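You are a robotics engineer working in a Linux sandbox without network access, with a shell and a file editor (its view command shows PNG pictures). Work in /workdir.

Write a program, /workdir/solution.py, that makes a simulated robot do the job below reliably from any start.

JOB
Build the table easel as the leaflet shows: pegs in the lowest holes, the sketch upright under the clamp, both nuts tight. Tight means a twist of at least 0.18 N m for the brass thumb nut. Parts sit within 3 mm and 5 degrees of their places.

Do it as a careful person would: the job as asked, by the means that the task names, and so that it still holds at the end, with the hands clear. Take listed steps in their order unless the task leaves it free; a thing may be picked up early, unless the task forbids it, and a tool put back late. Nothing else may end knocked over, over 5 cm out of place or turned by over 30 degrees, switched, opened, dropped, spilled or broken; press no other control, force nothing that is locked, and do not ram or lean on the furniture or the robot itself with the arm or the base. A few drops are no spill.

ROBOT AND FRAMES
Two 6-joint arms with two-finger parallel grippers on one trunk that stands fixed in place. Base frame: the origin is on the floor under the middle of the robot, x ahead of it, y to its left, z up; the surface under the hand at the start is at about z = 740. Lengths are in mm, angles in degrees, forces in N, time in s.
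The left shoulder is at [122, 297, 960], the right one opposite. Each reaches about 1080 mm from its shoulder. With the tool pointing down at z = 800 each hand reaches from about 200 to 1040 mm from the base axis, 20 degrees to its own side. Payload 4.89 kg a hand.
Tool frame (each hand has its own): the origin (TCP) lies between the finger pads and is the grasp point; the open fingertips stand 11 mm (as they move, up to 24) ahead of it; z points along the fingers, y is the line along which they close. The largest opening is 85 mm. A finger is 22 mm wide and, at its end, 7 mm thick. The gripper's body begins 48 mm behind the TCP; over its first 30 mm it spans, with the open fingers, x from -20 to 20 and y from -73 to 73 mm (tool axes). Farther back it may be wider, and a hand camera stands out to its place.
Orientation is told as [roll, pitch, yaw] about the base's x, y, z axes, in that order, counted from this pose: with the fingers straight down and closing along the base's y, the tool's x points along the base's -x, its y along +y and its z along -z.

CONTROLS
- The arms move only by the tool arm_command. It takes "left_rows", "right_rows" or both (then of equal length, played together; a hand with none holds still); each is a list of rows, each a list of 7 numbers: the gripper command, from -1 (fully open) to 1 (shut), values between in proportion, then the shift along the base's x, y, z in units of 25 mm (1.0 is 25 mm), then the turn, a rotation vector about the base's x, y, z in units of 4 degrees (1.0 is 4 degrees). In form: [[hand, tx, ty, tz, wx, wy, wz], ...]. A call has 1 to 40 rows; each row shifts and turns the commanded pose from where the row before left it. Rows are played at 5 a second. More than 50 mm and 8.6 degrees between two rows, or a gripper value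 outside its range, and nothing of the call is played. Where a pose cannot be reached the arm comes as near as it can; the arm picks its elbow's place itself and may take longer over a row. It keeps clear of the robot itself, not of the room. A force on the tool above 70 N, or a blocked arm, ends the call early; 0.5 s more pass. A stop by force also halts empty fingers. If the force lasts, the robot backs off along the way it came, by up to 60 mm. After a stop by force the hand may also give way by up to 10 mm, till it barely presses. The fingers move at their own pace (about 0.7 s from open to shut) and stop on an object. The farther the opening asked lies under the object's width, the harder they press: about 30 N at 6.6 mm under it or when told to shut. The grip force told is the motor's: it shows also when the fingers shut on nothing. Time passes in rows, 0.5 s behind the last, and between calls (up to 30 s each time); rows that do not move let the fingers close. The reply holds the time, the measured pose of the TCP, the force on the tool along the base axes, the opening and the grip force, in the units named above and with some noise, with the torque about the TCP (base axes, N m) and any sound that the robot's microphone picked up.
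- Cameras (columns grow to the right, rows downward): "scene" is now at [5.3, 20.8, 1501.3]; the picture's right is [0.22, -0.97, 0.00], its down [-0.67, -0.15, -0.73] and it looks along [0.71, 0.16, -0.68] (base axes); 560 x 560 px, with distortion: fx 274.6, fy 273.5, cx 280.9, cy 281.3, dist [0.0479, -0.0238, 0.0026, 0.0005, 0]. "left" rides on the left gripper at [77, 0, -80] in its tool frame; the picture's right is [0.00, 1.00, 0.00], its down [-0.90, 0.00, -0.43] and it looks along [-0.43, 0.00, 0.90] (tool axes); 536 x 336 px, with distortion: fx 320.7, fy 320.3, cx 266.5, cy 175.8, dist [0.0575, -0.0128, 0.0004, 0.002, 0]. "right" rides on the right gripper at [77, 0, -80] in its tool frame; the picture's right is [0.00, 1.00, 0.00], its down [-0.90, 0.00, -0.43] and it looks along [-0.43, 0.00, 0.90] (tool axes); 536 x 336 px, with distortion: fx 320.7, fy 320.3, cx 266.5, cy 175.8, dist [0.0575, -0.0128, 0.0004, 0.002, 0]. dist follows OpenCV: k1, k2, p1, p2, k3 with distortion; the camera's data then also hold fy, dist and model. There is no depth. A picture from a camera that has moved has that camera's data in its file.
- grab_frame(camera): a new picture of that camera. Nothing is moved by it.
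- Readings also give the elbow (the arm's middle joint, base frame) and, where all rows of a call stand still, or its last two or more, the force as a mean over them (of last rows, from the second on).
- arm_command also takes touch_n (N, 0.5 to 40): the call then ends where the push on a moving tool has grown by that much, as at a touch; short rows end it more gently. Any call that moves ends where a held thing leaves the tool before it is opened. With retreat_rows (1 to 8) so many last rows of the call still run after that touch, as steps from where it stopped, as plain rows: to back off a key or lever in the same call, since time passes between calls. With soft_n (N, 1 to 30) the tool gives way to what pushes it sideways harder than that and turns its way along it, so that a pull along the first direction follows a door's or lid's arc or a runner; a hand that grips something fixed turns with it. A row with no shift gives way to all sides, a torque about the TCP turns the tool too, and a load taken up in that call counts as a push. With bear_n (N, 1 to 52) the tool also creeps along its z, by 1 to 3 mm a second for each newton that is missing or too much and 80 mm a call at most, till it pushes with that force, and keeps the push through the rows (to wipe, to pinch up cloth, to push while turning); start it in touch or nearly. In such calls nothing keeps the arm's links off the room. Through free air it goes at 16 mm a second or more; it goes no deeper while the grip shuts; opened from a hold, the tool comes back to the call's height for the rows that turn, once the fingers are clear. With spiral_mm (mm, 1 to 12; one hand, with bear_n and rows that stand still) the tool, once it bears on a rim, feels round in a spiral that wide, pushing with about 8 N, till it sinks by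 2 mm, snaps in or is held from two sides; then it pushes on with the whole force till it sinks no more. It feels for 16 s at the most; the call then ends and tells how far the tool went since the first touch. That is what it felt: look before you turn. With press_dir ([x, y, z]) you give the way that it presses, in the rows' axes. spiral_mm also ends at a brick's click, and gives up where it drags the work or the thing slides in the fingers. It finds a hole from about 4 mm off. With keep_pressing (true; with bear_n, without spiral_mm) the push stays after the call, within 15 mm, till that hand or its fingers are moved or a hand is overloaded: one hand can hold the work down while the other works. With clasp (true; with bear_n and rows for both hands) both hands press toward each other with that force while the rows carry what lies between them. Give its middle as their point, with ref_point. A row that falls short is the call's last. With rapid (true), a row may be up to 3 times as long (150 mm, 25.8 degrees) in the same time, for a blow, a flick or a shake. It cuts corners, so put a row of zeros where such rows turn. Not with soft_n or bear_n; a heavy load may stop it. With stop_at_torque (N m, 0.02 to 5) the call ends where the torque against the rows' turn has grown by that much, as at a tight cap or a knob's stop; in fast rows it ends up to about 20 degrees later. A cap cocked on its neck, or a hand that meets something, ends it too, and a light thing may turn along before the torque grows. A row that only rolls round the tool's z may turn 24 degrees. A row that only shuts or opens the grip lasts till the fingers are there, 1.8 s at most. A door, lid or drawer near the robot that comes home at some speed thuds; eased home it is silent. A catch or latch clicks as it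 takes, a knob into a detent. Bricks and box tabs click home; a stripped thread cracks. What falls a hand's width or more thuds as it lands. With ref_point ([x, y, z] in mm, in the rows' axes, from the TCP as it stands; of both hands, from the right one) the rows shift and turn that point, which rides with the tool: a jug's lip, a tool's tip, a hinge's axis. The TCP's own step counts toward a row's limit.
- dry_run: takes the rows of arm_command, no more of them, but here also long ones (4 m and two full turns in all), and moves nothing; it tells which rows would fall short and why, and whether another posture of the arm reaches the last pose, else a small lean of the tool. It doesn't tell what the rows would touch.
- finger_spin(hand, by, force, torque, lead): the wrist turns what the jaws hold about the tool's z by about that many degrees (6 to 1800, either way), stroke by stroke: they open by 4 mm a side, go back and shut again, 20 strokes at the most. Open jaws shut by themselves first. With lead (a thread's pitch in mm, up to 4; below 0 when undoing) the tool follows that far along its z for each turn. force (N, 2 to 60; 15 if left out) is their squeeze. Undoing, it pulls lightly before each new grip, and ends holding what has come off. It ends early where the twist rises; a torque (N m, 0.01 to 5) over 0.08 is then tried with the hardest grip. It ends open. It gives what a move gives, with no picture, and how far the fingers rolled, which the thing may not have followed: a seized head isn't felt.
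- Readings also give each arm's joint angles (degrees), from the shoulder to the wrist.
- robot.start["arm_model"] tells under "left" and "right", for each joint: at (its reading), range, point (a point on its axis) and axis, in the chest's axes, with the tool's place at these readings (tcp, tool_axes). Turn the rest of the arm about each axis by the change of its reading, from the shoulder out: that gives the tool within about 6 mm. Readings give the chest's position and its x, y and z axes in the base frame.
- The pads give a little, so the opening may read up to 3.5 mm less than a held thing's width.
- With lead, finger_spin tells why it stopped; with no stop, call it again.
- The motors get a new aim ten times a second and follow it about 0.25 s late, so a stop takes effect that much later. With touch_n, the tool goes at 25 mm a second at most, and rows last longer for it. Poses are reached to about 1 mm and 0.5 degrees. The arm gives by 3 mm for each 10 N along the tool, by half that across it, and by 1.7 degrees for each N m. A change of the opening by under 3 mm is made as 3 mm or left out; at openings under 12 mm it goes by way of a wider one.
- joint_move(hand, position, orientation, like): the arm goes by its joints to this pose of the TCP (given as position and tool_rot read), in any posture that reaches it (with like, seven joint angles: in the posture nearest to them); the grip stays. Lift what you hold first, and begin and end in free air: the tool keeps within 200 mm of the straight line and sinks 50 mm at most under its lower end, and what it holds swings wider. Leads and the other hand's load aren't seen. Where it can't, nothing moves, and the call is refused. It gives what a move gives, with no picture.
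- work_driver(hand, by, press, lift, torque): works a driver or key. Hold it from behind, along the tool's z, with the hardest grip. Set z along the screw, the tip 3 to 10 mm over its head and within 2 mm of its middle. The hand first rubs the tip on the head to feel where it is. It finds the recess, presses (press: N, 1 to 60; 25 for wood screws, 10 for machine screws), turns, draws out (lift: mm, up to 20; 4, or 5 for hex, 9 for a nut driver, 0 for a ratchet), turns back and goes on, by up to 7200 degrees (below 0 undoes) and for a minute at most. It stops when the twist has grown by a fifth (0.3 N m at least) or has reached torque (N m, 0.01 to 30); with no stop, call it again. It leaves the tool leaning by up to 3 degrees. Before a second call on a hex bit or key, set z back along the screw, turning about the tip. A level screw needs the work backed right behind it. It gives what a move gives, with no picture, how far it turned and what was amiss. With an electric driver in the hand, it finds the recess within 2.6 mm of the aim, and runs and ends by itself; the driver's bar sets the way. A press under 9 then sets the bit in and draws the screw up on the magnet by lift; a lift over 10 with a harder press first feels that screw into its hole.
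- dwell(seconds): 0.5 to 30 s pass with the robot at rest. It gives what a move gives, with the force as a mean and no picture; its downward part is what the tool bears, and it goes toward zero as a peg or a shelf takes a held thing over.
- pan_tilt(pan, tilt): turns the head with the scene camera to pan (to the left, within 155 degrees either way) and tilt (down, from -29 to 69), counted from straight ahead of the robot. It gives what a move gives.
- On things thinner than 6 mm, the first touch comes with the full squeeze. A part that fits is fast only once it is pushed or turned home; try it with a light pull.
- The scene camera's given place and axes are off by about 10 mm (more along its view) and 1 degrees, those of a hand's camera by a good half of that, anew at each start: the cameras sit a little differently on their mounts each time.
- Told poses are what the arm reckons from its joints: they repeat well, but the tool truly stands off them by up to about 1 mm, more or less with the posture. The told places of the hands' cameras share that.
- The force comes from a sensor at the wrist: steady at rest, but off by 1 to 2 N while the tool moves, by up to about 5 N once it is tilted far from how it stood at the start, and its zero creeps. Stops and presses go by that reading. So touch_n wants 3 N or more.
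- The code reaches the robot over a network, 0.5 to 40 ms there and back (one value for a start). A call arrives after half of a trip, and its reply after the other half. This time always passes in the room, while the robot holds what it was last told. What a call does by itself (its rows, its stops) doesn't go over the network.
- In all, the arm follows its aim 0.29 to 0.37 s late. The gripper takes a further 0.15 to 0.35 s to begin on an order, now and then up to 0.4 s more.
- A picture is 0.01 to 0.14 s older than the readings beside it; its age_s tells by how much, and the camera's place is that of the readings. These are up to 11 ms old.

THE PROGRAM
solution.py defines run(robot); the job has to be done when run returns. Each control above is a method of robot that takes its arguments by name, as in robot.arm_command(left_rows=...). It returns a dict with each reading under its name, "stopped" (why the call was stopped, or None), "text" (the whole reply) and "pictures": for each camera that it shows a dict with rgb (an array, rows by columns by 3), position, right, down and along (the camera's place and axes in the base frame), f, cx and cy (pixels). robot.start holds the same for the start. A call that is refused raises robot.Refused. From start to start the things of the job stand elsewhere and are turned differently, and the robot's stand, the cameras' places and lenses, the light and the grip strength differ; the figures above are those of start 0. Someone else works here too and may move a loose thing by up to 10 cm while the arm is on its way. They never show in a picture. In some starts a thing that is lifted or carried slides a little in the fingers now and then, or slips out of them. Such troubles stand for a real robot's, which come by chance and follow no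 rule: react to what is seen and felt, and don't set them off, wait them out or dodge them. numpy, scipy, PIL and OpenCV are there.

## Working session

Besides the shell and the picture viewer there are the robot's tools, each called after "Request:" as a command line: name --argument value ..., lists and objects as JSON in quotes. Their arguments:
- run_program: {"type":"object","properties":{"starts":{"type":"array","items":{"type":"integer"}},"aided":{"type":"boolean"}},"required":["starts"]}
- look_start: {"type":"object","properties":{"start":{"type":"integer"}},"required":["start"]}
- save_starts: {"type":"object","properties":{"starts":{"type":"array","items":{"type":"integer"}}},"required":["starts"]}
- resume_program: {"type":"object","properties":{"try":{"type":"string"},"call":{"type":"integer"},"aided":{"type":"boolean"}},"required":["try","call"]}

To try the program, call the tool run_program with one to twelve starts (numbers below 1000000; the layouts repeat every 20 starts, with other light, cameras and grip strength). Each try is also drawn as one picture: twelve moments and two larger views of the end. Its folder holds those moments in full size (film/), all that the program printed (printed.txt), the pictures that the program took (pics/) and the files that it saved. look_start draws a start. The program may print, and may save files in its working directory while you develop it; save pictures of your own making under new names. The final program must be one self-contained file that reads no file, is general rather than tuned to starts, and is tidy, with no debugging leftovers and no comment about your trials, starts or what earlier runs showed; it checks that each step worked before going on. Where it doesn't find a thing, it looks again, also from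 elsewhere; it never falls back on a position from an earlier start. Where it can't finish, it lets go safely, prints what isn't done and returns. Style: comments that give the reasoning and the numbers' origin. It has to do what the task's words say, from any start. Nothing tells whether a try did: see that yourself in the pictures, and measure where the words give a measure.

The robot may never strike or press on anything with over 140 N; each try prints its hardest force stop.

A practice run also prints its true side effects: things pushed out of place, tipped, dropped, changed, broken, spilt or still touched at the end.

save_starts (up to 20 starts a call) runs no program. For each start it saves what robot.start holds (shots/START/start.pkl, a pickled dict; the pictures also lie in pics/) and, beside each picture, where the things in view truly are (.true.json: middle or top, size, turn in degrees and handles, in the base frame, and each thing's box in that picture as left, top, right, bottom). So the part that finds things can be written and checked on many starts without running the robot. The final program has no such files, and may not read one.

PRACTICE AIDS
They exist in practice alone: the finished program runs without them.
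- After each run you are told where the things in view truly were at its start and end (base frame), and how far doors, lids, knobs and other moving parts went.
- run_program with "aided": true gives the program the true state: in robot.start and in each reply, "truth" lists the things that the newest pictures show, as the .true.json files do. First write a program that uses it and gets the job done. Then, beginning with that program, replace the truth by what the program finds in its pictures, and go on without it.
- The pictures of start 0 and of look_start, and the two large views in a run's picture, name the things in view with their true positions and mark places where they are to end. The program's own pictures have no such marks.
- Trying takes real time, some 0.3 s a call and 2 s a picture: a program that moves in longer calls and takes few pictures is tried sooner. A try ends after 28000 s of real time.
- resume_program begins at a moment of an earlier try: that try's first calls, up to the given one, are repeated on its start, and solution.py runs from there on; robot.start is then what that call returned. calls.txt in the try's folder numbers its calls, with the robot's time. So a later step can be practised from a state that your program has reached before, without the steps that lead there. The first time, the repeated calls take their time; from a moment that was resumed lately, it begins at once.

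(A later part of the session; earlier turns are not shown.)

```bash
cd /workdir/dev; cat > e41.py <<'E'
from ed import *
between('p9_job.py','''        for _ in range(5):
            if spin(1800, 0.28):''','    # -- After a mishap','''        freed = False
        for _ in range(6):
            if spin(1800, 0.28):
                if nut.turned > RUN_DOWN or freed:
                    return True
                spin(-180, 0.6)     # a nut that binds high on its stud sits askew; a turn back frees it
                freed = True
        return False

''')
sub('p9_job.py','''        times over the 0.18 asked for. Returns whether that twist was reached with the nut down.
        The stud's pitch is 1 mm, so that takes six turns. They tell the nut's height better
        than the hand's own, which strays by 3 mm over the strokes."""''','''        times over the 0.18 asked for. Returns whether that twist was reached. The turns tell
        how far down the nut is; the hand's own height strays by 3 mm over the strokes."""''')
sub('p9_job.py','''            # A washer that hangs on its stud's thread is run down by the nut, whose turns are counted.
            home = tight and proud < {"peg": 1.5, "washer": np.inf, "nut": np.inf}.get(thing.kind, 2.5)''','''            # A washer that hangs on its stud's thread is run down by the nut.
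            home = tight and (thing.turned > RUN_DOWN or proud < {"peg": 1.5, "washer": np.inf}.get(thing.kind, 2.5))''')
sub('p9_job.py','''
# The camera's x, y (to''','''RUN_DOWN = 5 * 360      # a nut has 6 mm to go at a pitch of 1 mm; after this turn it is within 1 mm

# The camera's x, y (to''')
E
python3 e41.py; cat > z_cup.py <<'E'
_insert=Job.insert
def insert(self,arm,goal,fitting):
    if arm.load.kind!='cup': return _insert(self,arm,goal,fitting)
    th=arm.load; light=fitting._replace(push=3)
    def attempt(dx,dy,roll,back=True):
        aim=moved(goal,self.base.pose[:3,:3]@[dx,dy,0])@rz(roll)
        poses=[aim@shift(0,0,h)@inv(th.held) for h in (13,0)]
        room=self.room_along(arm,poses,self.obstacles(arm),close=True)
        if room<3: log('NOROOM',roll,room); return None
        arm.settle(poses[0]); left=self.press(arm,aim,light,(arm.force,arm.torque))
        log('TRY',dx,dy,roll,'left',left,self.base.pose[:3,:3].T@((arm.pose@th.held)[:3,3]-goal[:3,3]))
        if back: arm.line(poses[0],4)
        return left
    res={r:attempt(0,0,r) for r in (0,3,6,9,12,15,-3,-6,-9,-12,0)}
    bad=[r for r,l in res.items() if l and l>4]; r=bad[0] if bad else 0
    for dx,dy in ((.8,0),(-.8,0),(0,.8),(0,-.8),(1.5,0),(-1.5,0),(0,1.5),(0,-1.5)): attempt(dx,dy,r)
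    for dx,dy in ((0,0),(1.3,0),(0,-1.3)):
        if attempt(dx,dy,r,False)>4:
            felt=arm.play([arm.aim]*5,bear_n=6,spiral_mm=2.5,press_dir=[0,0,-1.])
            log('SPIRAL',felt,untwist(inv(goal)@arm.pose@th.held))
        arm.line(goal@rz(r)@shift(0,0,13)@inv(th.held),4)
    self.in_hand(arm,arm.look())
    return _insert(self,arm,goal,fitting)
Job.insert=insert
E
python3 build.py strict resume=039_start91:15 z_cup.py
```

```text
resume at call [['440', '1098.5', 's', 'arm_command'], ['441', '1098.5', 's', 'grab_frame']] 1098.5
2236 lines
```

Request:
resume_program --try "039_start91" --call 441 --aided true

```text
start 91: the program ran to its end; ended at 1348 s after 242 calls; force stops 0; side effects: none; picture: runs/040_start91/film.png
truly, at the start (base frame, mm): easel base middle [955.0, 42.0, 770.0], turned 179.0 degrees; canvas ledge middle [691.0, 379.0, 749.0], turned -96.0 degrees; sketched canvas middle [794.0, -204.0, 811.0], turned -75.0 degrees; canvas clamp middle [778.0, 351.0, 749.0], turned -84.0 degrees; top rail middle [849.0, 283.0, 746.0], turned -88.0 degrees; steel water cup middle [662.0, 98.0, 765.0], turned 145.0 degrees; easel upright middle [552.0, 381.0, 748.0], turned 14.0 degrees; ledge peg middle [736.0, 35.0, 764.0], turned -122.0 degrees; brass washer middle [632.0, -100.0, 769.0], turned -89.0 degrees; easel upright middle [627.0, 316.0, 748.0], turned 0.0 degrees; ledge peg middle [647.0, -314.0, 764.0], turned -147.0 degrees; brass washer middle [633.0, -155.0, 769.0], turned -89.0 degrees; brass thumb nut middle [631.0, -230.0, 767.0], turned -89.0 degrees; brass thumb nut middle [687.0, -229.0, 767.0], turned -89.0 degrees; small parts block middle [658.0, -170.0, 754.0], turned -89.0 degrees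; canvas holder middle [794.0, -204.0, 755.0], turned -75.0 degrees
truly, at the end (base frame, mm): easel base middle [568.0, 110.0, 770.0], turned -91.0 degrees; canvas ledge middle [597.0, 110.0, 846.0], turned -91.0 degrees; sketched canvas middle [602.0, 110.0, 912.0], turned -91.0 degrees; canvas clamp middle [623.0, 110.0, 976.0], turned -91.0 degrees; top rail middle [637.0, 109.0, 998.0], turned 89.0 degrees; steel water cup middle [516.0, 28.0, 774.0], turned -150.0 degrees; easel upright middle [613.0, 50.0, 888.0], turned -91.0 degrees; easel upright middle [615.0, 169.0, 888.0], turned -91.0 degrees; brass thumb nut middle [639.0, 169.0, 1014.0], turned -109.0 degrees; brass thumb nut middle [638.0, 50.0, 1014.0], turned -131.0 degrees
The easel is built.
```

```bash
cd /workdir/runs; grep -v "^ *[0-9.]* *\[" 040_start91/log.txt | cut -c1-230
```

```text
1098.5 take cup right merit -5.3 cost 5.0 opening 69
1102.7   arrived 1.34 0.28
1102.7 sight cup [ 0.02 -0.28  0.89  0.   -0.   -0.01] 0.86
1105.6   down [-0.1  -0.3   0.27  0.2  -0.3   0.37] [ 1.1  0.6 -0.1] None 
1108.1   shut [-0.21 -0.4  -0.11 -0.17 -0.3   0.47] 47.20 34.50 [0.75 0.48 0.2 ]
1112.4   arrived 0.21 0.55
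1112.4   in hand [-0.01  0.03  0.04  0.   -0.    0.  ] 0.68
1112.4   loose [-0.38  0.07 -1.17] 0.87 0.85
1112.4   SLID
1112.4   easel [ 1.6  -1.43  0.54 -0.   -0.    0.01] 0.64
1112.4   mate [-0.2   0.1   0.59 -0.11  0.11 -0.05] 0.73 top [-0.  0.  0.]
1121.9 TRY 0 0 0 left 7.31 [-0.3   0.24  7.31]
1129.8 TRY 0 0 3 left 7.09 [-0.44  0.7   7.09]
1140.0 TRY 0 0 6 left 0.21 [-0.78  0.75  0.21]
1149.5 TRY 0 0 9 left 0.38 [-0.31  0.48  0.38]
1160.3    # right ['stopped in row 1 (right hand): TOUCH'] [-2.1  2.2  0.5] 46.80
1160.3     stopped stopped in row 1 (right hand): the force on the tool changed by as much as was asked; the commanded pose now lies on the row's line, as far along as the tool got [-0.1  1.6  0.1]
1160.3 TRY 0 0 12 left 0.39 [-0.63  0.38  0.39]
1170.9 TRY 0 0 15 left 0.26 [-0.18  0.16  0.26]
1179.4 TRY 0 0 -3 left 7.24 [-0.02 -0.56  7.24]
1189.6 TRY 0 0 -6 left 0.34 [-0.82 -0.14  0.34]
1200.2 TRY 0 0 -9 left 0.25 [-0.62 -0.27  0.25]
1210.8 TRY 0 0 -12 left 0.16 [-0.19  0.42  0.16]
1221.6 TRY 0 0 0 left 0.15 [-0.52 -0.02  0.15]
1229.7 TRY 0.80 0 3 left 7.15 [0.43 0.14 7.15]
1239.9 TRY -0.80 0 3 left 0.24 [-0.29 -0.4   0.24]
1248.0 TRY 0 0.80 3 left 6.95 [0.33 0.24 6.95]
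1257.2 TRY 0 -0.80 3 left 0.15 [-0.33 -0.75  0.15]
1264.4 TRY 1.50 0 3 left 10.95 [ 1.73  0.42 10.95]
1274.4 TRY -1.50 0 3 left -0.05 [-0.84  0.23 -0.05]
1285.0 TRY 0 1.50 3 left 0.06 [-0.9   0.91  0.06]
1293.1 TRY 0 -1.50 3 left 6.84 [ 0.42 -0.55  6.84]
1303.3 TRY 0 0 3 left -0.05 [ 0.21 -0.19 -0.05]
1315.0    # right ['stopped in row 1 (right hand): TOUCH'] [0.2 0.8 2.3] 46.40
1315.0     stopped stopped in row 1 (right hand): the force on the tool changed by as much as was asked; the commanded pose now lies on the row's line, as far along as the tool got [0.3 1.  0.7]
1315.0 TRY 1.30 0 3 left -0.05 [ 0.35 -0.03 -0.05]
1323.1 TRY 0 -1.30 3 left 6.54 [-0.41 -0.6   6.54]
1329.2    # right ['the right tool went since the first touch: [0.5, 0.1, -7.1]', 'stopped in row 5 (right hand): it sank and bears again, or is held from two sides'] [1.5 0.8 2.6] 46.40
1329.2 SPIRAL stopped in row 5 (right hand): it sank and bears again, or is held from two sides; the commanded pose is now the measured one [ 0.21  0.14 -0.45 -0.49  0.17  2.95]
1330.6   in hand [ 1.2   0.04 -0.08  0.01 -0.02  0.  ] 0.86
1344.5   result [-0.16 -0.49  0.29 -0.09 -0.37 -0.  ] 0.81 [0.81, 0.81, 0.28]
1344.5 == checkpoint 16
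1348.5   arrived 0.78 0.00
```

```bash
cd /workdir/dev; cat > e42.py <<'E'
from ed import *
sub('p9_job.py','''            left = self.press(arm, aim, fitting, (arm.force, arm.torque))
''','''            idle = arm.force, arm.torque
            left = self.press(arm, aim, fitting, idle)
            # The shoulder over the cup's foot catches on the rim from 0.5 mm off.
            if thing.kind == "cup" and left > 4 and self.feel(arm, aim, 6, 2.5):
                left = self.press(arm, aim, fitting, idle)
''')
between('p9_job.py','''        if self.press(arm, goal, fitting, idle) > fitting.gates[0] - 5:
            felt''','    def poke','''        if self.press(arm, goal, fitting, idle) > fitting.gates[0] - 5:
            if not self.feel(arm, goal, 8, 3.5) or self.press(arm, goal, fitting, idle) > fitting.gates[0] - 5:
                raise Trouble("the peg does not find its hole")

''')
sub('p9_job.py','''    def insert(self, arm, goal, fitting):''','''    @staticmethod
    def feel(arm, goal, force, width):
        """Feel round in a spiral for the hole on whose rim the load bears; True if it sank."""
        felt = arm.play([arm.aim] * 5, bear_n=force, spiral_mm=width, press_dir=[float(v) for v in -goal[:3, 2]])
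        log("  spiral", untwist(inv(goal) @ arm.pose @ arm.load.held), arm.force)  #DEV
        return "sank" in str(felt)

    def insert(self, arm, goal, fitting):''')
sub('p9_job.py','"cup": Fitting([11, 7], 0, 9,','"cup": Fitting([11, 7], 0, 5,')
E
python3 e42.py; cd ../runs; awk 'f||/take rail/{f=1;print}' 039_start87/log.txt | grep -v "seat \|found \|arrived" | cut -c1-150 | sed -n 1,62p;  grep -B14 -A3 "TROUBLE" 039_start93/log.txt | grep -v "seat \|found " | cut -c1-200
```

```text
 453.9 take rail left merit -1.1 cost 0.0 opening 46
 461.9 sight rail [-0.04  0.06 -0.38 -0.   -0.    0.14] 0.96
 465.1   down [ 0.03  0.14 -0.05 -0.   -0.    0.05] [-0.2  0.1  1.6] None 
 466.9   shut [ 0.13  0.17  0.05 -0.   -0.    0.05] 23.90 31.00 [-0.37  0.14  1.53]
 469.9    # left ['stopped in row 1 (left hand): the held thing left the tool'] [ 0.1 -0.3  0.5] 23.90
 469.9 TROUBLE the rail has slipped out of the fingers 
 529.7   hunt rail 0.88 [767.72 303.62 746.22] 5
 529.7     close 0.98 [767.43 303.77 746.  ] tilt 0.00
 529.7 == checkpoint 110
 529.7 take rail left merit -0.9 cost 0.0 opening 46
 536.1 sight rail [-0.18  0.21  0.02 -0.   -0.    0.03] 0.96
 539.1   down [ 0.03 -0.67 -0.07 -0.1   0.   -0.04] [0.3 0.8 1.2] None 
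 540.8   shut [ 0.03 -0.67 -0.17  0.3   0.1   0.06] 23.90 30.60 [0.06 0.11 1.45]
 548.2   in hand [-0.86  0.11 -0.04  0.   -0.    0.01] 0.68
 548.2   loose [-0.21 -2.31 -0.01] 0.78 0.77
 548.2   easel [-0.01 -0.39  0.54 -0.    0.   -0.05] 0.76
 548.2   mate [-0. -0. -0.  0.  0.  0.] 0.00 top [-0. -0. -0.]
 548.2   mate [ 0.27 -0.03  0.04  0.03 -0.05 -0.  ] 0.80 top [ 0.07 -0.13  0.04]
 550.9   in hand [-0.84  0.1  -0.04  0.   -0.    0.01] 0.65
 550.9   loose [-0.16 -2.54 -0.  ] 0.72 0.71
 550.9   mate [-0.02 -0.28  0.03  0.11 -0.02  0.01] 0.76 top [-0.09 -0.69  0.03]
 550.9   mate [ 0.24  0.    0.03 -0.   -0.06 -0.  ] 0.80 top [ 0.08 -0.12  0.07]
 555.9      [-0.04 -0.18 24.09 -0.16  0.03 -0.18] [0. 0. 0.] [0. 0. 0.] 23.90
 556.9      [ 0.16 -0.03 21.21 -0.16  0.03 -0.18] [ 0.   -0.38  0.68] [ 0.05 -0.01  0.02] 23.90
 557.8      [-0.15 -0.26 18.92 -0.16  0.03 -0.18] [ 0.   -0.2   0.55] [0.04 0.01 0.03] 23.90
 558.8      [ 0.15  0.23 16.17 -0.16  0.03 -0.18] [-0.4   0.35  0.75] [-0.07 -0.07  0.02] 23.90
 559.9      [ 0.04  0.04 10.92 -0.16  0.03 -0.18] [-0.8   0.33  0.65] [-0.07 -0.13  0.04] 23.90
 561.0      [-0.16  0.18  5.29 -0.16  0.03 -0.18] [-0.3   0.31  0.04] [-0.06 -0.05  0.04] 23.90
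 562.1      [ 0.09  0.2   4.05 -0.26  0.13 -0.2 ] [-1.19  0.86  7.68] [-0.05 -0.2   0.02] 23.90
 562.1   stuck 0 0 4.05
 562.1 TROUBLE the rail sticks 4 mm short of its place 
 568.6   in hand [-1.24 -0.03 -0.03 -0.   -0.    0.  ] 0.48
 568.6   loose [-0.25 -4.93 -0.01] 0.91 0.89
 568.6   SLID
 576.0    # left ['stopped in row 32 (left hand): TOUCH'] [-0.3  0.   0.6] 23.90
 576.0   set down [-0.22 -0.6  -0.03] [0.6 0.  1.5] stopped in row 32 (left hand): the force on the tool changed by as much as was asked; the commande
 636.9   hunt rail 0.85 [767.01 303.56 746.22] 5
 636.9     close 0.97 [766.87 303.35 746.38] tilt 0.00
 636.9 == checkpoint 210
 636.9 take rail left merit -0.9 cost 0.0 opening 46
 643.4 sight rail [ 0.22  0.24 -0.39 -0.   -0.   -0.04] 0.96
 646.6   down [ 0.08  0.01  0.1  -0.2  -0.1  -0.34] [-0.4 -0.3  1.4] None 
 648.5   shut [ 0.16  0.13  0.3  -0.1   0.   -0.34] 23.90 31.00 [-0.55 -0.27  1.71]
 656.0   in hand [ 0.12 -0.02 -0.01 -0.   -0.   -0.1 ] 0.82
 656.0   easel [ 0.3  -0.09  0.46 -0.    0.   -0.13] 0.75
 656.0   mate [ 0. -0.  0.  0.  0. -0.] 0.00 top [-0.09 -0.69  0.03]
 656.0   mate [ 0.13 -0.04 -0.02  0.01 -0.03 -0.  ] 0.73 top [ 0.09 -0.18  0.05]
 658.4   in hand [ 0.13  0.    0.   -0.   -0.   -0.07] 0.83
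 658.4   mate [ 0.03  0.01 -0.02 -0.1  -0.03 -0.  ] 0.73 top [-0.19 -0.32  0.  ]
 658.4   mate [ 0.11 -0.03 -0.02 -0.01 -0.03 -0.  ] 0.75 top [ 0.1  -0.19  0.04]
 665.3      [-0.24  0.78 23.86 -0.22 -0.11  0.38] [0. 0. 0.] [0. 0. 0.] 23.90
 666.2      [-0.19  0.21 21.93 -0.22 -0.02  0.36] [-0.2   0.28 -0.15] [-0.04 -0.04 -0.01] 23.90
 667.1      [-0.4   0.63 19.31 -0.22 -0.02  0.36] [-0.4   0.08 -0.63] [-0.01 -0.07 -0.02] 23.90
 668.0      [-0.06  0.86 17.13 -0.12 -0.11  0.38] [-0.2   0.64 -0.94] [-0.14 -0.03 -0.04] 23.90
 668.9      [-0.21 -0.07 14.04 -0.22 -0.02  0.36] [ 0.1  -0.13 -0.69] [ 0.01 -0.01 -0.02] 23.90
 670.0      [ 0.02  0.47  8.66 -0.12 -0.11  0.38] [ 0.1   0.08 -0.63] [-0.02  0.02 -0.01] 23.90
 671.1      [-0.13  0.45  3.46 -0.22 -0.02  0.36] [ 0.3  -0.13 -0.69] [ 0.01  0.04 -0.03] 23.90
 672.0      [-0.14 -0.05  0.3  -0.22 -0.02  0.36] [-0.1   0.16 -0.23] [-0.04 -0.01 -0.01] 23.90
 673.0      [-0.23  0.29 -0.58 -0.22  0.18  0.32] [0.71 0.42 3.79] [-0.03  0.17  0.  ] 23.90
 673.9      [-0.13  0.78 -0.68 -0.22  0.18  0.32] [0.72 0.15 8.22] [ 0.04  0.15 -0.01] 23.90
 678.0   result [-0.03  0.55 -0.77 -0.07  0.08  0.32] 0.86 [0.86, 0.84, 0.54]
 678.0 == checkpoint 11
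 563.6      [ 0.08  0.13  2.12 -0.44 -0.29  0.1 ] [-0.03  0.85  6.67] [-0.06  0.09 -0.  ] 19.50
 567.2   result [ 0.56 -0.91  0.08  0.24 -0.01  0.  ] 0.78 [0.78, 0.31, 0.23]
 567.2 == checkpoint 13
 567.2 take nut right merit -12.4 cost 10.0 opening 48
 574.8   arrived 0.95 0.58
 574.8 sight nut [-0.15 -0.05  0.24  0.   -0.   -0.  ] 0.76
 577.7   down [-0.38 -0.38 -0.19  0.11  0.1  -0.02] [0.6 1.7 1.4] None 
 579.5   shut [-0.37 -0.29 -0.19  0.03  0.1   0.16] 26.90 41.70 [0.67 1.92 1.57]
 588.3   arrived 0.79 0.27
 588.3   in hand [ 0.36 -0.04  0.02 -0.   -0.    0.  ] 0.49
 588.3   loose [-1.33  5.59  0.  ] 0.82 0.68
 588.3   SLID
 591.8    # right ['stopped in row 13 (right hand): TOUCH'] [-0.2  0.6  1. ] 26.90
 591.8   set down [-0.08 -0.59  6.13] [-0.3  0.7  3.1] stopped in row 13 (right hand): the force on the tool changed by as much as was asked; the commanded pose now lies on the row's line, as far alon
 593.4 TROUBLE the nut met something on the way down 
 601.1   arrived 0.49 0.21
 601.1   in hand [ 0.11  0.04  0.01  0.    0.   -0.  ] 0.69
 601.1   loose [0.06 0.29 0.  ] 0.69 0.68
```

```bash
cd /workdir/dev; cat > e43.py <<'E'
from ed import *
between('p9_job.py','# retreat: how far the hand','# Where a part is tried again','''# safe: how far from its place its mates hold it, so that it may be let go and pressed on later;
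# retreat: how far the hand backs straight off afterwards; at the top it has little reach left.
Fitting = collections.namedtuple("Fitting", "gates stop push looks safe retreat", defaults=[0, 45])
FITTINGS = {
    "upright": Fitting([SOCKET_DEPTH], 0, 20, [(0, 0, 25), (0, 0, 5)], safe=10),
    "peg": Fitting([16], 0, 26, [(0, 0, 25), (0, 0, 5)], safe=11),
    "ledge": Fitting([STUD_TIP - LEDGE_Z, POST - LEDGE_Z], 0, 5, [(0, 42, 25)], safe=155),
    "canvas": Fitting([6], 0, 3, [(0, 15, 25)]),
    "clamp": Fitting([49, 21, 6], 0, 6, [(0, 55, 25), (70, 55, 25)], safe=16.5),
    "rail": Fitting([STUD_TIP - POST], 0, 6, [(0, 40, 25), (70, 40, 25)], safe=12),
    "washer": Fitting([10], 3.7, 3, [(0, 0, 27), (24, 36, 14), (24, -36, 14), (22, 0, 14)], retreat=32),
    "nut": Fitting([8], 5.3, 3, [(0, 0, 27), (24, 24, 14), (24, -24, 14)], retreat=30),
    "cup": Fitting([11, 7], 0, 5, [(0, 0, 40)]),
}
''')
between('p9_job.py','''        # A board that is well on the uprights''','''            raise Trouble("the %s sticks''','''        # It may only have slid in the fingers; and a board, if pulled, would take the uprights along.
        if left > fitting.safe:
''')
sub('p9_job.py','''        if self.press(arm, goal, fitting, idle) > fitting.gates[0] - 5:
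            if not self.feel(arm, goal, 8, 3.5) or self.press(arm, goal, fitting, idle) > fitting.gates[0] - 5:''','''        if self.press(arm, goal, fitting, idle) > fitting.safe:
            if not self.feel(arm, goal, 8, 3.5) or self.press(arm, goal, fitting, idle) > fitting.safe:''')
sub('p9_job.py','''        so from the rim it is felt in. Once 5 mm deep, it holds by itself."""''','''        so from the rim it is felt in."""''')
E
python3 e43.py; cat t_plan.py | head -30; python3 build.py resume=039_start89:113
```

```text
# kinematic rehearsal of the whole job on the surveyed layouts
from offline import *
import time,traceback
g=load('x_dev.py'); globals().update(g); DEV['shots']=False; g['extra']=lambda a:''
def play(self,poses,**o):
    if poses: self.aim=self.pose=poses[-1]
    self.width=self.hold.grip.width if self.load else self.opening
    self.robot.rows+=len(poses)
Arm.play=play; Arm.look=lambda s:None
def jaws(self,o):
    self.opening=o; self.width=max(o,self.robot.w); self.squeeze=30
Arm.jaws=jaws
class Sim(Job):
    def sight(s,arm,thing): pass
    def guard_allows(s,*a): return True
    def in_hand(s,arm,v): return 1
    def take(s,thing,hold):
        hold.arm.robot.w=hold.grip.width; s.note+=' %s:%s%.0f'%(thing.kind[:3],hold.arm.side[0].upper(),hold.merit); Job.take(s,thing,hold)
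    def set_down(s,arm,spot,doubt=False):
        t=arm.load; s.note+='>(%d,%d)'%tuple(spot[:2,3]); return Job.set_down(s,arm,spot)
    def seat(s,arm):
        turned=arm.hold.place; t=arm.load; f=FITTINGS[t.kind]; goal=s.base.pose@turned
        s.travel(arm,s.station(goal,inv(t.held),f,f.looks[0]))
        if t.kind=='peg': h=s.other(arm); s.brace(h,goal,inv(t.held)); h.line(h.way_out)
        arm.line(goal@shift(0,0,f.stop)@inv(t.held)); s.let_go(arm,arm.aim@shift(0,0,-50)); t.place=EASEL@inv(FEET)@turned if t.kind=='upright' else turned; t.pose=s.base.pose@t.place; s.park(s.other(arm))
V='-v' in sys.argv
g['log']=print if V else lambda *a:setattr(W,'note',W.note+' [%d|%d,%d,%d]'%a[1:5]) if a[0]=='  brace' else None
for s in [int(a) for a in sys.argv[1:] if a!='-v']:
    t0=time.time(); r=FakeRobot(s); r.rows=0; W=Sim(r); W.note=''; lay=pickle.load(open(f'lay{s}.pkl','rb')); W.top=lay['top']
    W.things=[Thing(k,T) for k,T in lay['things'] if k not in('nut','washer')]; W.base=W.things[0]; W.base.place=shift(); W.base.pose=moved(W.base.pose,(0,0,740-W.base.pose[2,3])); W.table=740.
resume at call [['413', '685.9', 's', 'arm_command'], ['414', '685.9', 's', 'grab_frame']] 685.9
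2220 lines
```

```bash
cd /workdir/dev; sed -i "s|^g\['log'\]=print if V else .*|g['log']=print if V else lambda *a:setattr(W,'note',W.note+' ~') if a[0]=='  route' else None|" t_plan.py; (python3 t_plan.py 0 1 2 3 4 5 6 7 8 9 > /tmp/a.txt 2>&1 & python3 t_plan.py 10 11 12 13 14 15 16 17 18 19 > /tmp/b.txt 2>&1; wait); cat /tmp/a.txt /tmp/b.txt | cut -c1-260
```

```text
0  bas:L0>(655,110) base(655,110,-10) | upr:L-0 upr:L-3 peg:L-8 peg:R-1 led:L0 can:R-4 cla:L0 rai:L0 was:L-10  !!!! the fingers met something on the way down to the washer rows 854 34s
1  upr:L-2>(690,212) peg:R0>(629,-210) bas:L-2>(665,0) base(665,0,0) | upr:L-2 upr:L0 peg:L-4 peg:R-3 led:L0 can:R-3 cla:L-1 rai:L-8 was:R-9  !!!! the fingers met something on the way down to the washer rows 977 25s
2  cup:R-1>(600,-270) peg:L-0>(630,150) bas:R-2>(615,-50) base(615,-50,0) | upr:L-1 upr:L0 peg:L-2 peg:R-3 led:L0 can:R-1 cla:L-0 rai:L-1 was:R-9  !!!! the fingers met something on the way down to the washer rows 995 26s
3  bas:L0>(595,0) base(595,0,0) | upr:L-1 upr:L0 peg:L-3 peg:R-2 led:L-4 can:R0 cla:L0 rai:L0 was:R-9  !!!! the fingers met something on the way down to the washer rows 856 22s
4  cup:R-2>(660,-360) bas:L-4>(665,100) base(665,100,0) | upr:L0 upr:L0 peg:L-6 peg:L-5 ~>(629,300) ~ peg:R-5 led:L-10>(698,417) led:L0 can:R-5 cla:L0 rai:L-4 was:L-10  !!!! the fingers met something on the way down to the washer rows 1081 37s
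5  upr:L-8>(774,458) bas:L-4>(585,130) base(585,130,10) | upr:L0 upr:L0 peg:L-4 peg:R-3 led:L0 can:R-2 cla:L0 rai:L0 was:L-10  !!!! the fingers met something on the way down to the washer rows 911 21s
6  cup:R-0>(600,-480) bas:L-2>(615,0) base(615,0,0) | upr:L-1 upr:L0 peg:L-6 peg:R-3 led:L0 can:R0 cla:L-5 rai:L0 was:R-9  !!!! the fingers met something on the way down to the washer rows 933 39s
7  bas:R0>(605,-50) base(605,-50,0) | upr:L-2 upr:L-2 peg:L-3 peg:R-3 led:L0 can:R0 cla:L-0 rai:L-1 was:R-9  !!!! the fingers met something on the way down to the washer rows 855 31s
8  bas:R0>(635,-50) base(635,-50,0) | upr:L-1 upr:L-1 peg:L-3 peg:R-3 led:R-10 can:R0 cla:L-1 rai:L-3 was:R-9  !!!! the fingers met something on the way down to the washer rows 857 21s
9  bas:L0>(615,120) base(615,120,20) | upr:L0 upr:L-1 peg:L-0 peg:R-7 led:L-12>(608,447) led:L0 can:R-8 cla:L0 rai:L0 was:L-10  !!!! the fingers met something on the way down to the washer rows 885 30s
10  cup:R0>(600,-360) peg:L0>(540,240) bas:R-6>(605,30) base(605,30,20) | upr:L-5 upr:L-19>(599,242) upr:L-1 peg:L-0 peg:R-7 led:L0 can:R-0 cla:L0 rai:L0 was:R-10  !!!! the fingers met something on the way down to the washer rows 1025 39s
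11  upr:L-9>(628,392) cup:R-1>(570,-300) bas:L-5>(595,120) base(595,120,0) | upr:L0 upr:L0 peg:L-4 peg:R-2 led:L0 can:R-1 cla:L0 rai:L0 was:L-10  !!!! the fingers met something on the way down to the washer rows 1020 27s
12  cup:L0>(600,480) bas:L0>(605,0) base(605,0,0) | upr:L-1 upr:L-3 peg:L-3 peg:R-3 led:L-12 can:R0 cla:L0 rai:L0 was:R-9  !!!! the fingers met something on the way down to the washer rows 879 31s
13  cup:R0>(600,-390) bas:L0>(615,30) base(615,30,0) | upr:L-0 upr:L-1 peg:L-6 peg:R-2 led:L0 can:R-1 cla:L0 rai:L0 was:R-10  !!!! the fingers met something on the way down to the washer rows 916 26s
14  bas:L-0>(595,-50) base(595,-50,0) | upr:L-3 upr:L-3 peg:L-11 peg:R-3 led:L0 can:R0 cla:L-0 rai:L-0 was:R-9  !!!! the fingers met something on the way down to the washer rows 841 33s
15  bas:L0>(595,130) base(595,130,10) | upr:L0 upr:L-0 peg:L-5 peg:L-9>(600,-300) peg:R-3 led:L0 can:R-3 cla:L0 rai:L-2 was:L-10  !!!! the fingers met something on the way down to the washer rows 903 32s
16  bas:L0>(565,80) base(565,80,20) | upr:L-1 upr:L-1 peg:L-0 peg:R-6 led:L-4 can:R-2 cla:L-2 rai:L0 was:R-10  !!!! the fingers met something on the way down to the washer rows 808 23s
17  upr:L-0>(607,182) bas:R0>(595,-20) base(595,-20,0) | upr:L-1 upr:L0 peg:L-4 peg:R-3 led:L-0 can:R0 cla:L-0 rai:L-0 was:R-9  !!!! the fingers met something on the way down to the washer rows 894 33s
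18  peg:R-0>(569,-240) bas:L0>(605,40) base(605,40,20) | upr:L-0 upr:L0 peg:L-0 peg:R-7 led:L0 can:R-1 cla:L0 rai:L0 was:R-10  !!!! the fingers met something on the way down to the washer rows 906 40s
19  base(618,76,6) | upr:L0 upr:L-1 peg:L-2 peg:R-3 led:L0 can:R-1 cla:L0 rai:L0 was:L-10  !!!! the fingers met something on the way down to the washer rows 779 17s
```

Request:
resume_program --try "039_start89" --call 414 --aided true

```text
start 89: the program ran to its end; ended at 1117 s after 79 calls; force stops 0; side effects: none; picture: runs/041_start89/film.png
truly, at the start (base frame, mm): easel base middle [631.0, 122.0, 770.0], turned -179.0 degrees; canvas ledge middle [907.0, 143.0, 749.0], turned 162.0 degrees; sketched canvas middle [904.0, -28.0, 811.0], turned -100.0 degrees; canvas clamp middle [737.0, 431.0, 749.0], turned -78.0 degrees; top rail middle [846.0, 450.0, 746.0], turned -82.0 degrees; steel water cup middle [543.0, -47.0, 765.0], turned 104.0 degrees; easel upright middle [532.0, 382.0, 748.0], turned 5.0 degrees; ledge peg middle [534.0, 13.0, 764.0], turned 11.0 degrees; brass washer middle [633.0, -59.0, 769.0], turned -89.0 degrees; easel upright middle [656.0, 430.0, 748.0], turned 2.0 degrees; ledge peg middle [790.0, -22.0, 764.0], turned 148.0 degrees; brass washer middle [634.0, -114.0, 769.0], turned -89.0 degrees; brass thumb nut middle [631.0, -189.0, 767.0], turned -89.0 degrees; brass thumb nut middle [687.0, -188.0, 767.0], turned -89.0 degrees; small parts block middle [658.0, -128.0, 754.0], turned -89.0 degrees; canvas holder middle [904.0, -28.0, 755.0], turned -100.0 degrees
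truly, at the end (base frame, mm): easel base middle [623.0, 119.0, 770.0], turned -66.0 degrees; canvas ledge middle [650.0, 131.0, 846.0], turned -66.0 degrees; sketched canvas middle [655.0, 132.0, 912.0], turned -66.0 degrees; canvas clamp middle [673.0, 142.0, 976.0], turned -66.0 degrees; top rail middle [687.0, 147.0, 998.0], turned 114.0 degrees; steel water cup middle [611.0, 24.0, 774.0], turned 158.0 degrees; easel upright middle [690.0, 83.0, 888.0], turned -66.0 degrees; ledge peg middle [616.0, 181.0, 831.0], turned 116.0 degrees; brass washer middle [663.0, 202.0, 1005.0], turned 0.0 degrees; easel upright middle [641.0, 192.0, 888.0], turned -66.0 degrees; ledge peg middle [665.0, 72.0, 831.0], turned -61.0 degrees; brass thumb nut middle [663.0, 202.0, 1014.0], turned -164.0 degrees; brass thumb nut middle [713.0, 94.0, 1014.0], turned -164.0 degrees
The easel is built.
```

```bash
cd /workdir/dev; cat > e44.py <<'E'
from ed import *
sub('p9_job.py','''# retreat: how far the hand backs straight off afterwards; at the top it has little reach left.
Fitting = collections.namedtuple("Fitting", "gates stop push looks safe retreat", defaults=[0, 45])''','''# retreat: how far the hand backs straight off afterwards; at the top it has little reach left;
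# doubt: how far short of its stop it counts as home. A washer any higher is on the stud's chamfer.
Fitting = collections.namedtuple("Fitting", "gates stop push looks safe retreat doubt", defaults=[0, 45, 2.5])''')
sub('p9_job.py','Fitting([10], 3.7, 3, [(0, 0, 27), (24, 36, 14), (24, -36, 14), (22, 0, 14)], retreat=32)','Fitting([10], 5.3, 3, [(0, 0, 27), (24, 36, 14), (24, -36, 14), (22, 0, 14)], retreat=32, doubt=0.6)')
sub('p9_job.py','if left < fitting.stop + 2.5 + 0.2 * tries:','if left < fitting.stop + fitting.doubt + 0.2 * tries:')
E
python3 e44.py; (python3 t_plan.py 0 1 2 3 4 5 6 7 8 9 > /tmp/a.txt 2>&1 & python3 t_plan.py 10 11 12 13 14 15 16 17 18 19 > /tmp/b.txt 2>&1; wait); cat /tmp/a.txt /tmp/b.txt | sed 's/.*cla:/ /' | cut -c1-160;  grep -v "^ *[0-9.]* *\[" ../runs/041_start89/log.txt | grep "stud\|spin\|result\|TROUB\|mate\|spiral\|stuck" | cut -c1-130; python3 build.py
```

```text
 L0 rai:L0 was:L-5 was:R-6 nut:L-2 nut:L-4 cup:L-5 rows 1131 21s
 L-1 rai:L-8 was:R-7 was:R-5 nut:R-12>(630,240) nut:L-2 nut:R-2 cup:R-5 rows 1365 38s
 L-0 rai:L-1 was:R-5 was:R-3 nut:R-2 nut:R0 cup:R-5 rows 1265 24s
 L0 rai:L0 was:R-6 was:R-3 nut:R-3 nut:R0 cup:R-5 rows 1122 24s
 L0 rai:L-4 was:L-6 was:R-7 nut:R0>(630,-210) nut:L-2 nut:R0>(630,-210) nut:L-5 cup:R-5 rows 1556 43s
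 L0 rai:L0 was:L-6 was:R-6 nut:L-2 nut:L-2 cup:R-6 rows 1212 24s
 L-5 rai:L0 was:R-6 was:R-3 nut:R-5 nut:R0 cup:R-5 rows 1202 33s
 L-0 rai:L-1 was:R-4 was:R-3 nut:R-1 nut:R0 cup:R-5 rows 1132 28s
 L-1 rai:L-3 was:R-5 was:R-3 nut:R-3 nut:R0 cup:R-5 rows 1127 21s
 L0 rai:L0 was:L-6 was:L-6 nut:L-2 nut:L-8 cup:R-5 rows 1189 27s
 L0 rai:L0 was:R-7 was:R-4 nut:L-6 nut:R-1 cup:R-5 rows 1286 29s
 L0 rai:L0 was:L-6 was:R-6 nut:L-2 nut:R-3 cup:R-5 rows 1326 25s
 L0 rai:L0 was:R-6 was:R-3 nut:R-4 nut:R0 cup:L-6 rows 1162 28s
 L0 rai:L0 was:R-6 was:R-3 nut:R-12>(600,240) nut:L0 nut:R-0 cup:R-5 rows 1280 30s
 L-0 rai:L-0 was:R-4 was:R-3 nut:R-0 nut:R0 cup:R-5 rows 1113 32s
 L0 rai:L-2 was:L-6 was:R-6 nut:L-2 nut:L-6 cup:R-5 rows 1227 31s
 L-2 rai:L0 was:L-6 was:R-5 nut:L-4 nut:R-2 cup:R-5 rows 1130 22s
 L-0 rai:L-0 was:R-5 was:R-3 nut:R-2 nut:R0 cup:R-5 rows 1204 24s
 L0 rai:L0 was:R-8 was:R-6 nut:L-5 nut:R-3 cup:R-5 rows 1210 38s
 L0 rai:L0 was:L-5 was:R-5 nut:L-2 nut:L-3 cup:R-5 rows 1060 22s
 705.0   stud alone 0.44 with washer 0.82
 705.0   mate [ 0.67 -0.28 -0.31  0.3   0.61  0.  ] 0.82 top [ 2.99 -1.43 -0.32]
 711.3   stud alone 0.72 with washer 0.71
 711.3   mate [ 0.01 -0.06 -0.04 -0.09  0.03  0.  ] 0.71 top [ 3.11 -1.16 -0.36]
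 713.0   stud alone 0.55 with washer 0.73
 713.0   mate [-0.01 -0.05 -0.27  0.09 -0.03  0.  ] 0.73 top [ 3.   -1.54 -0.63]
 718.2   stuck 0 0 7.93
 789.2     spin 1800 990.00 40.80 [ 0.86  0.56 -0.15] [-0.1   0.11  0.03]
 851.4     spin 1800 1890.00 40.80 [ 1.05  0.42 -0.02] [-0.03  0.18  0.01]
 887.3     spin 1800 2170.00 40.30 [ 1.08  0.42 -0.32] [-0.07  0.12  0.04]
 889.9   result [ 1.87 -1.05  0.32  0.31  0.29  0.  ] 0.87 [0.87, 0.88, 0.24]
 905.9   stud alone 0.56 with washer 0.66
 905.9   mate [ 0.01 -0.17 -0.09  0.19  0.    0.  ] 0.66 top [ 0.03 -0.9  -0.1 ]
 907.8   stud alone 0.68 with washer 0.70
 907.8   mate [-0.01  0.03 -0.05 -0.03  0.06 -0.  ] 0.70 top [ 0.23 -0.74 -0.14]
 909.5   stud alone 0.70 with washer 0.70
 909.5   mate [-0.16  0.03 -0.18 -0.02  0.02 -0.  ] 0.70 top [ 0.15 -0.64 -0.32]
 982.8     spin 1800 1090.00 40.30 [ 0.88  0.57 -0.24] [-0.09  0.19  0.02]
1045.1     spin 1800 1990.00 40.10 [ 1.23 -0.04  0.01] [0.   0.17 0.01]
1079.2     spin 1800 2171.00 39.10 [1.29 0.01 0.08] [-0.02  0.17  0.01]
1081.6   result [-0.91 -0.65  0.19  0.28 -0.05 -0.  ] 0.85 [0.85, 0.38, 0.31]
1098.8   mate [ 0.02  0.   -0.03 -0.02 -0.02 -0.  ] 0.86 top [ 0. -0. -0.]
1113.2   result [ 0.13  0.48  1.04  0.11 -0.14 -0.  ] 0.71 [0.71, 0.72, 0.29]
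2221 lines
```

```bash
cd /workdir/dev; cat > e45.py <<'E'
from ed import *
sub('p9_job.py','(24, -24, 14)], retreat=30)','(24, -24, 14)], retreat=30, doubt=4.5)')
sub('p9_job.py','''# doubt: how far short of its stop it counts as home. A washer any higher is on the stud's chamfer.''','''# doubt: how far short of its stop it counts as home. A washer any higher is on the stud's
# chamfer; a nut is meant to be, and its depth tells nothing.''')
E
python3 e45.py; python3 build.py; cat lg.sh; cat > sm.sh <<'E'
#!/bin/bash
# summary of a batch: troubles and retries
for d in /workdir/runs/$1_start*; do echo "${d##*start}: $(grep -h 'TROUBLE\|AGAIN\|  route\|poked' $d/log.txt | cut -c1-90 | sed 's/TROUBLE //; s/  */ /g' | tr '\n' ';' | cut -c1-400) stuck $(grep -c ' stuck ' $d/log.txt) spiral $(grep -c ' spiral ' $d/log.txt)"; done
E
chmod +x sm.sh
```

```text
2222 lines
#!/bin/bash
# lg.sh DIR [before] [after]: log lines round each trouble
grep -v "  spot\|  found\|  seat \|  arrived" /workdir/runs/$1/log.txt | sed -e 's/; the commanded pose[^"]*"*//; s/the force on the tool changed by as much as was asked/TOUCH/g; s/  */ /g' | grep -B${2:-12} -A${3:-1} "TROUBLE" | cut -c1-170
```

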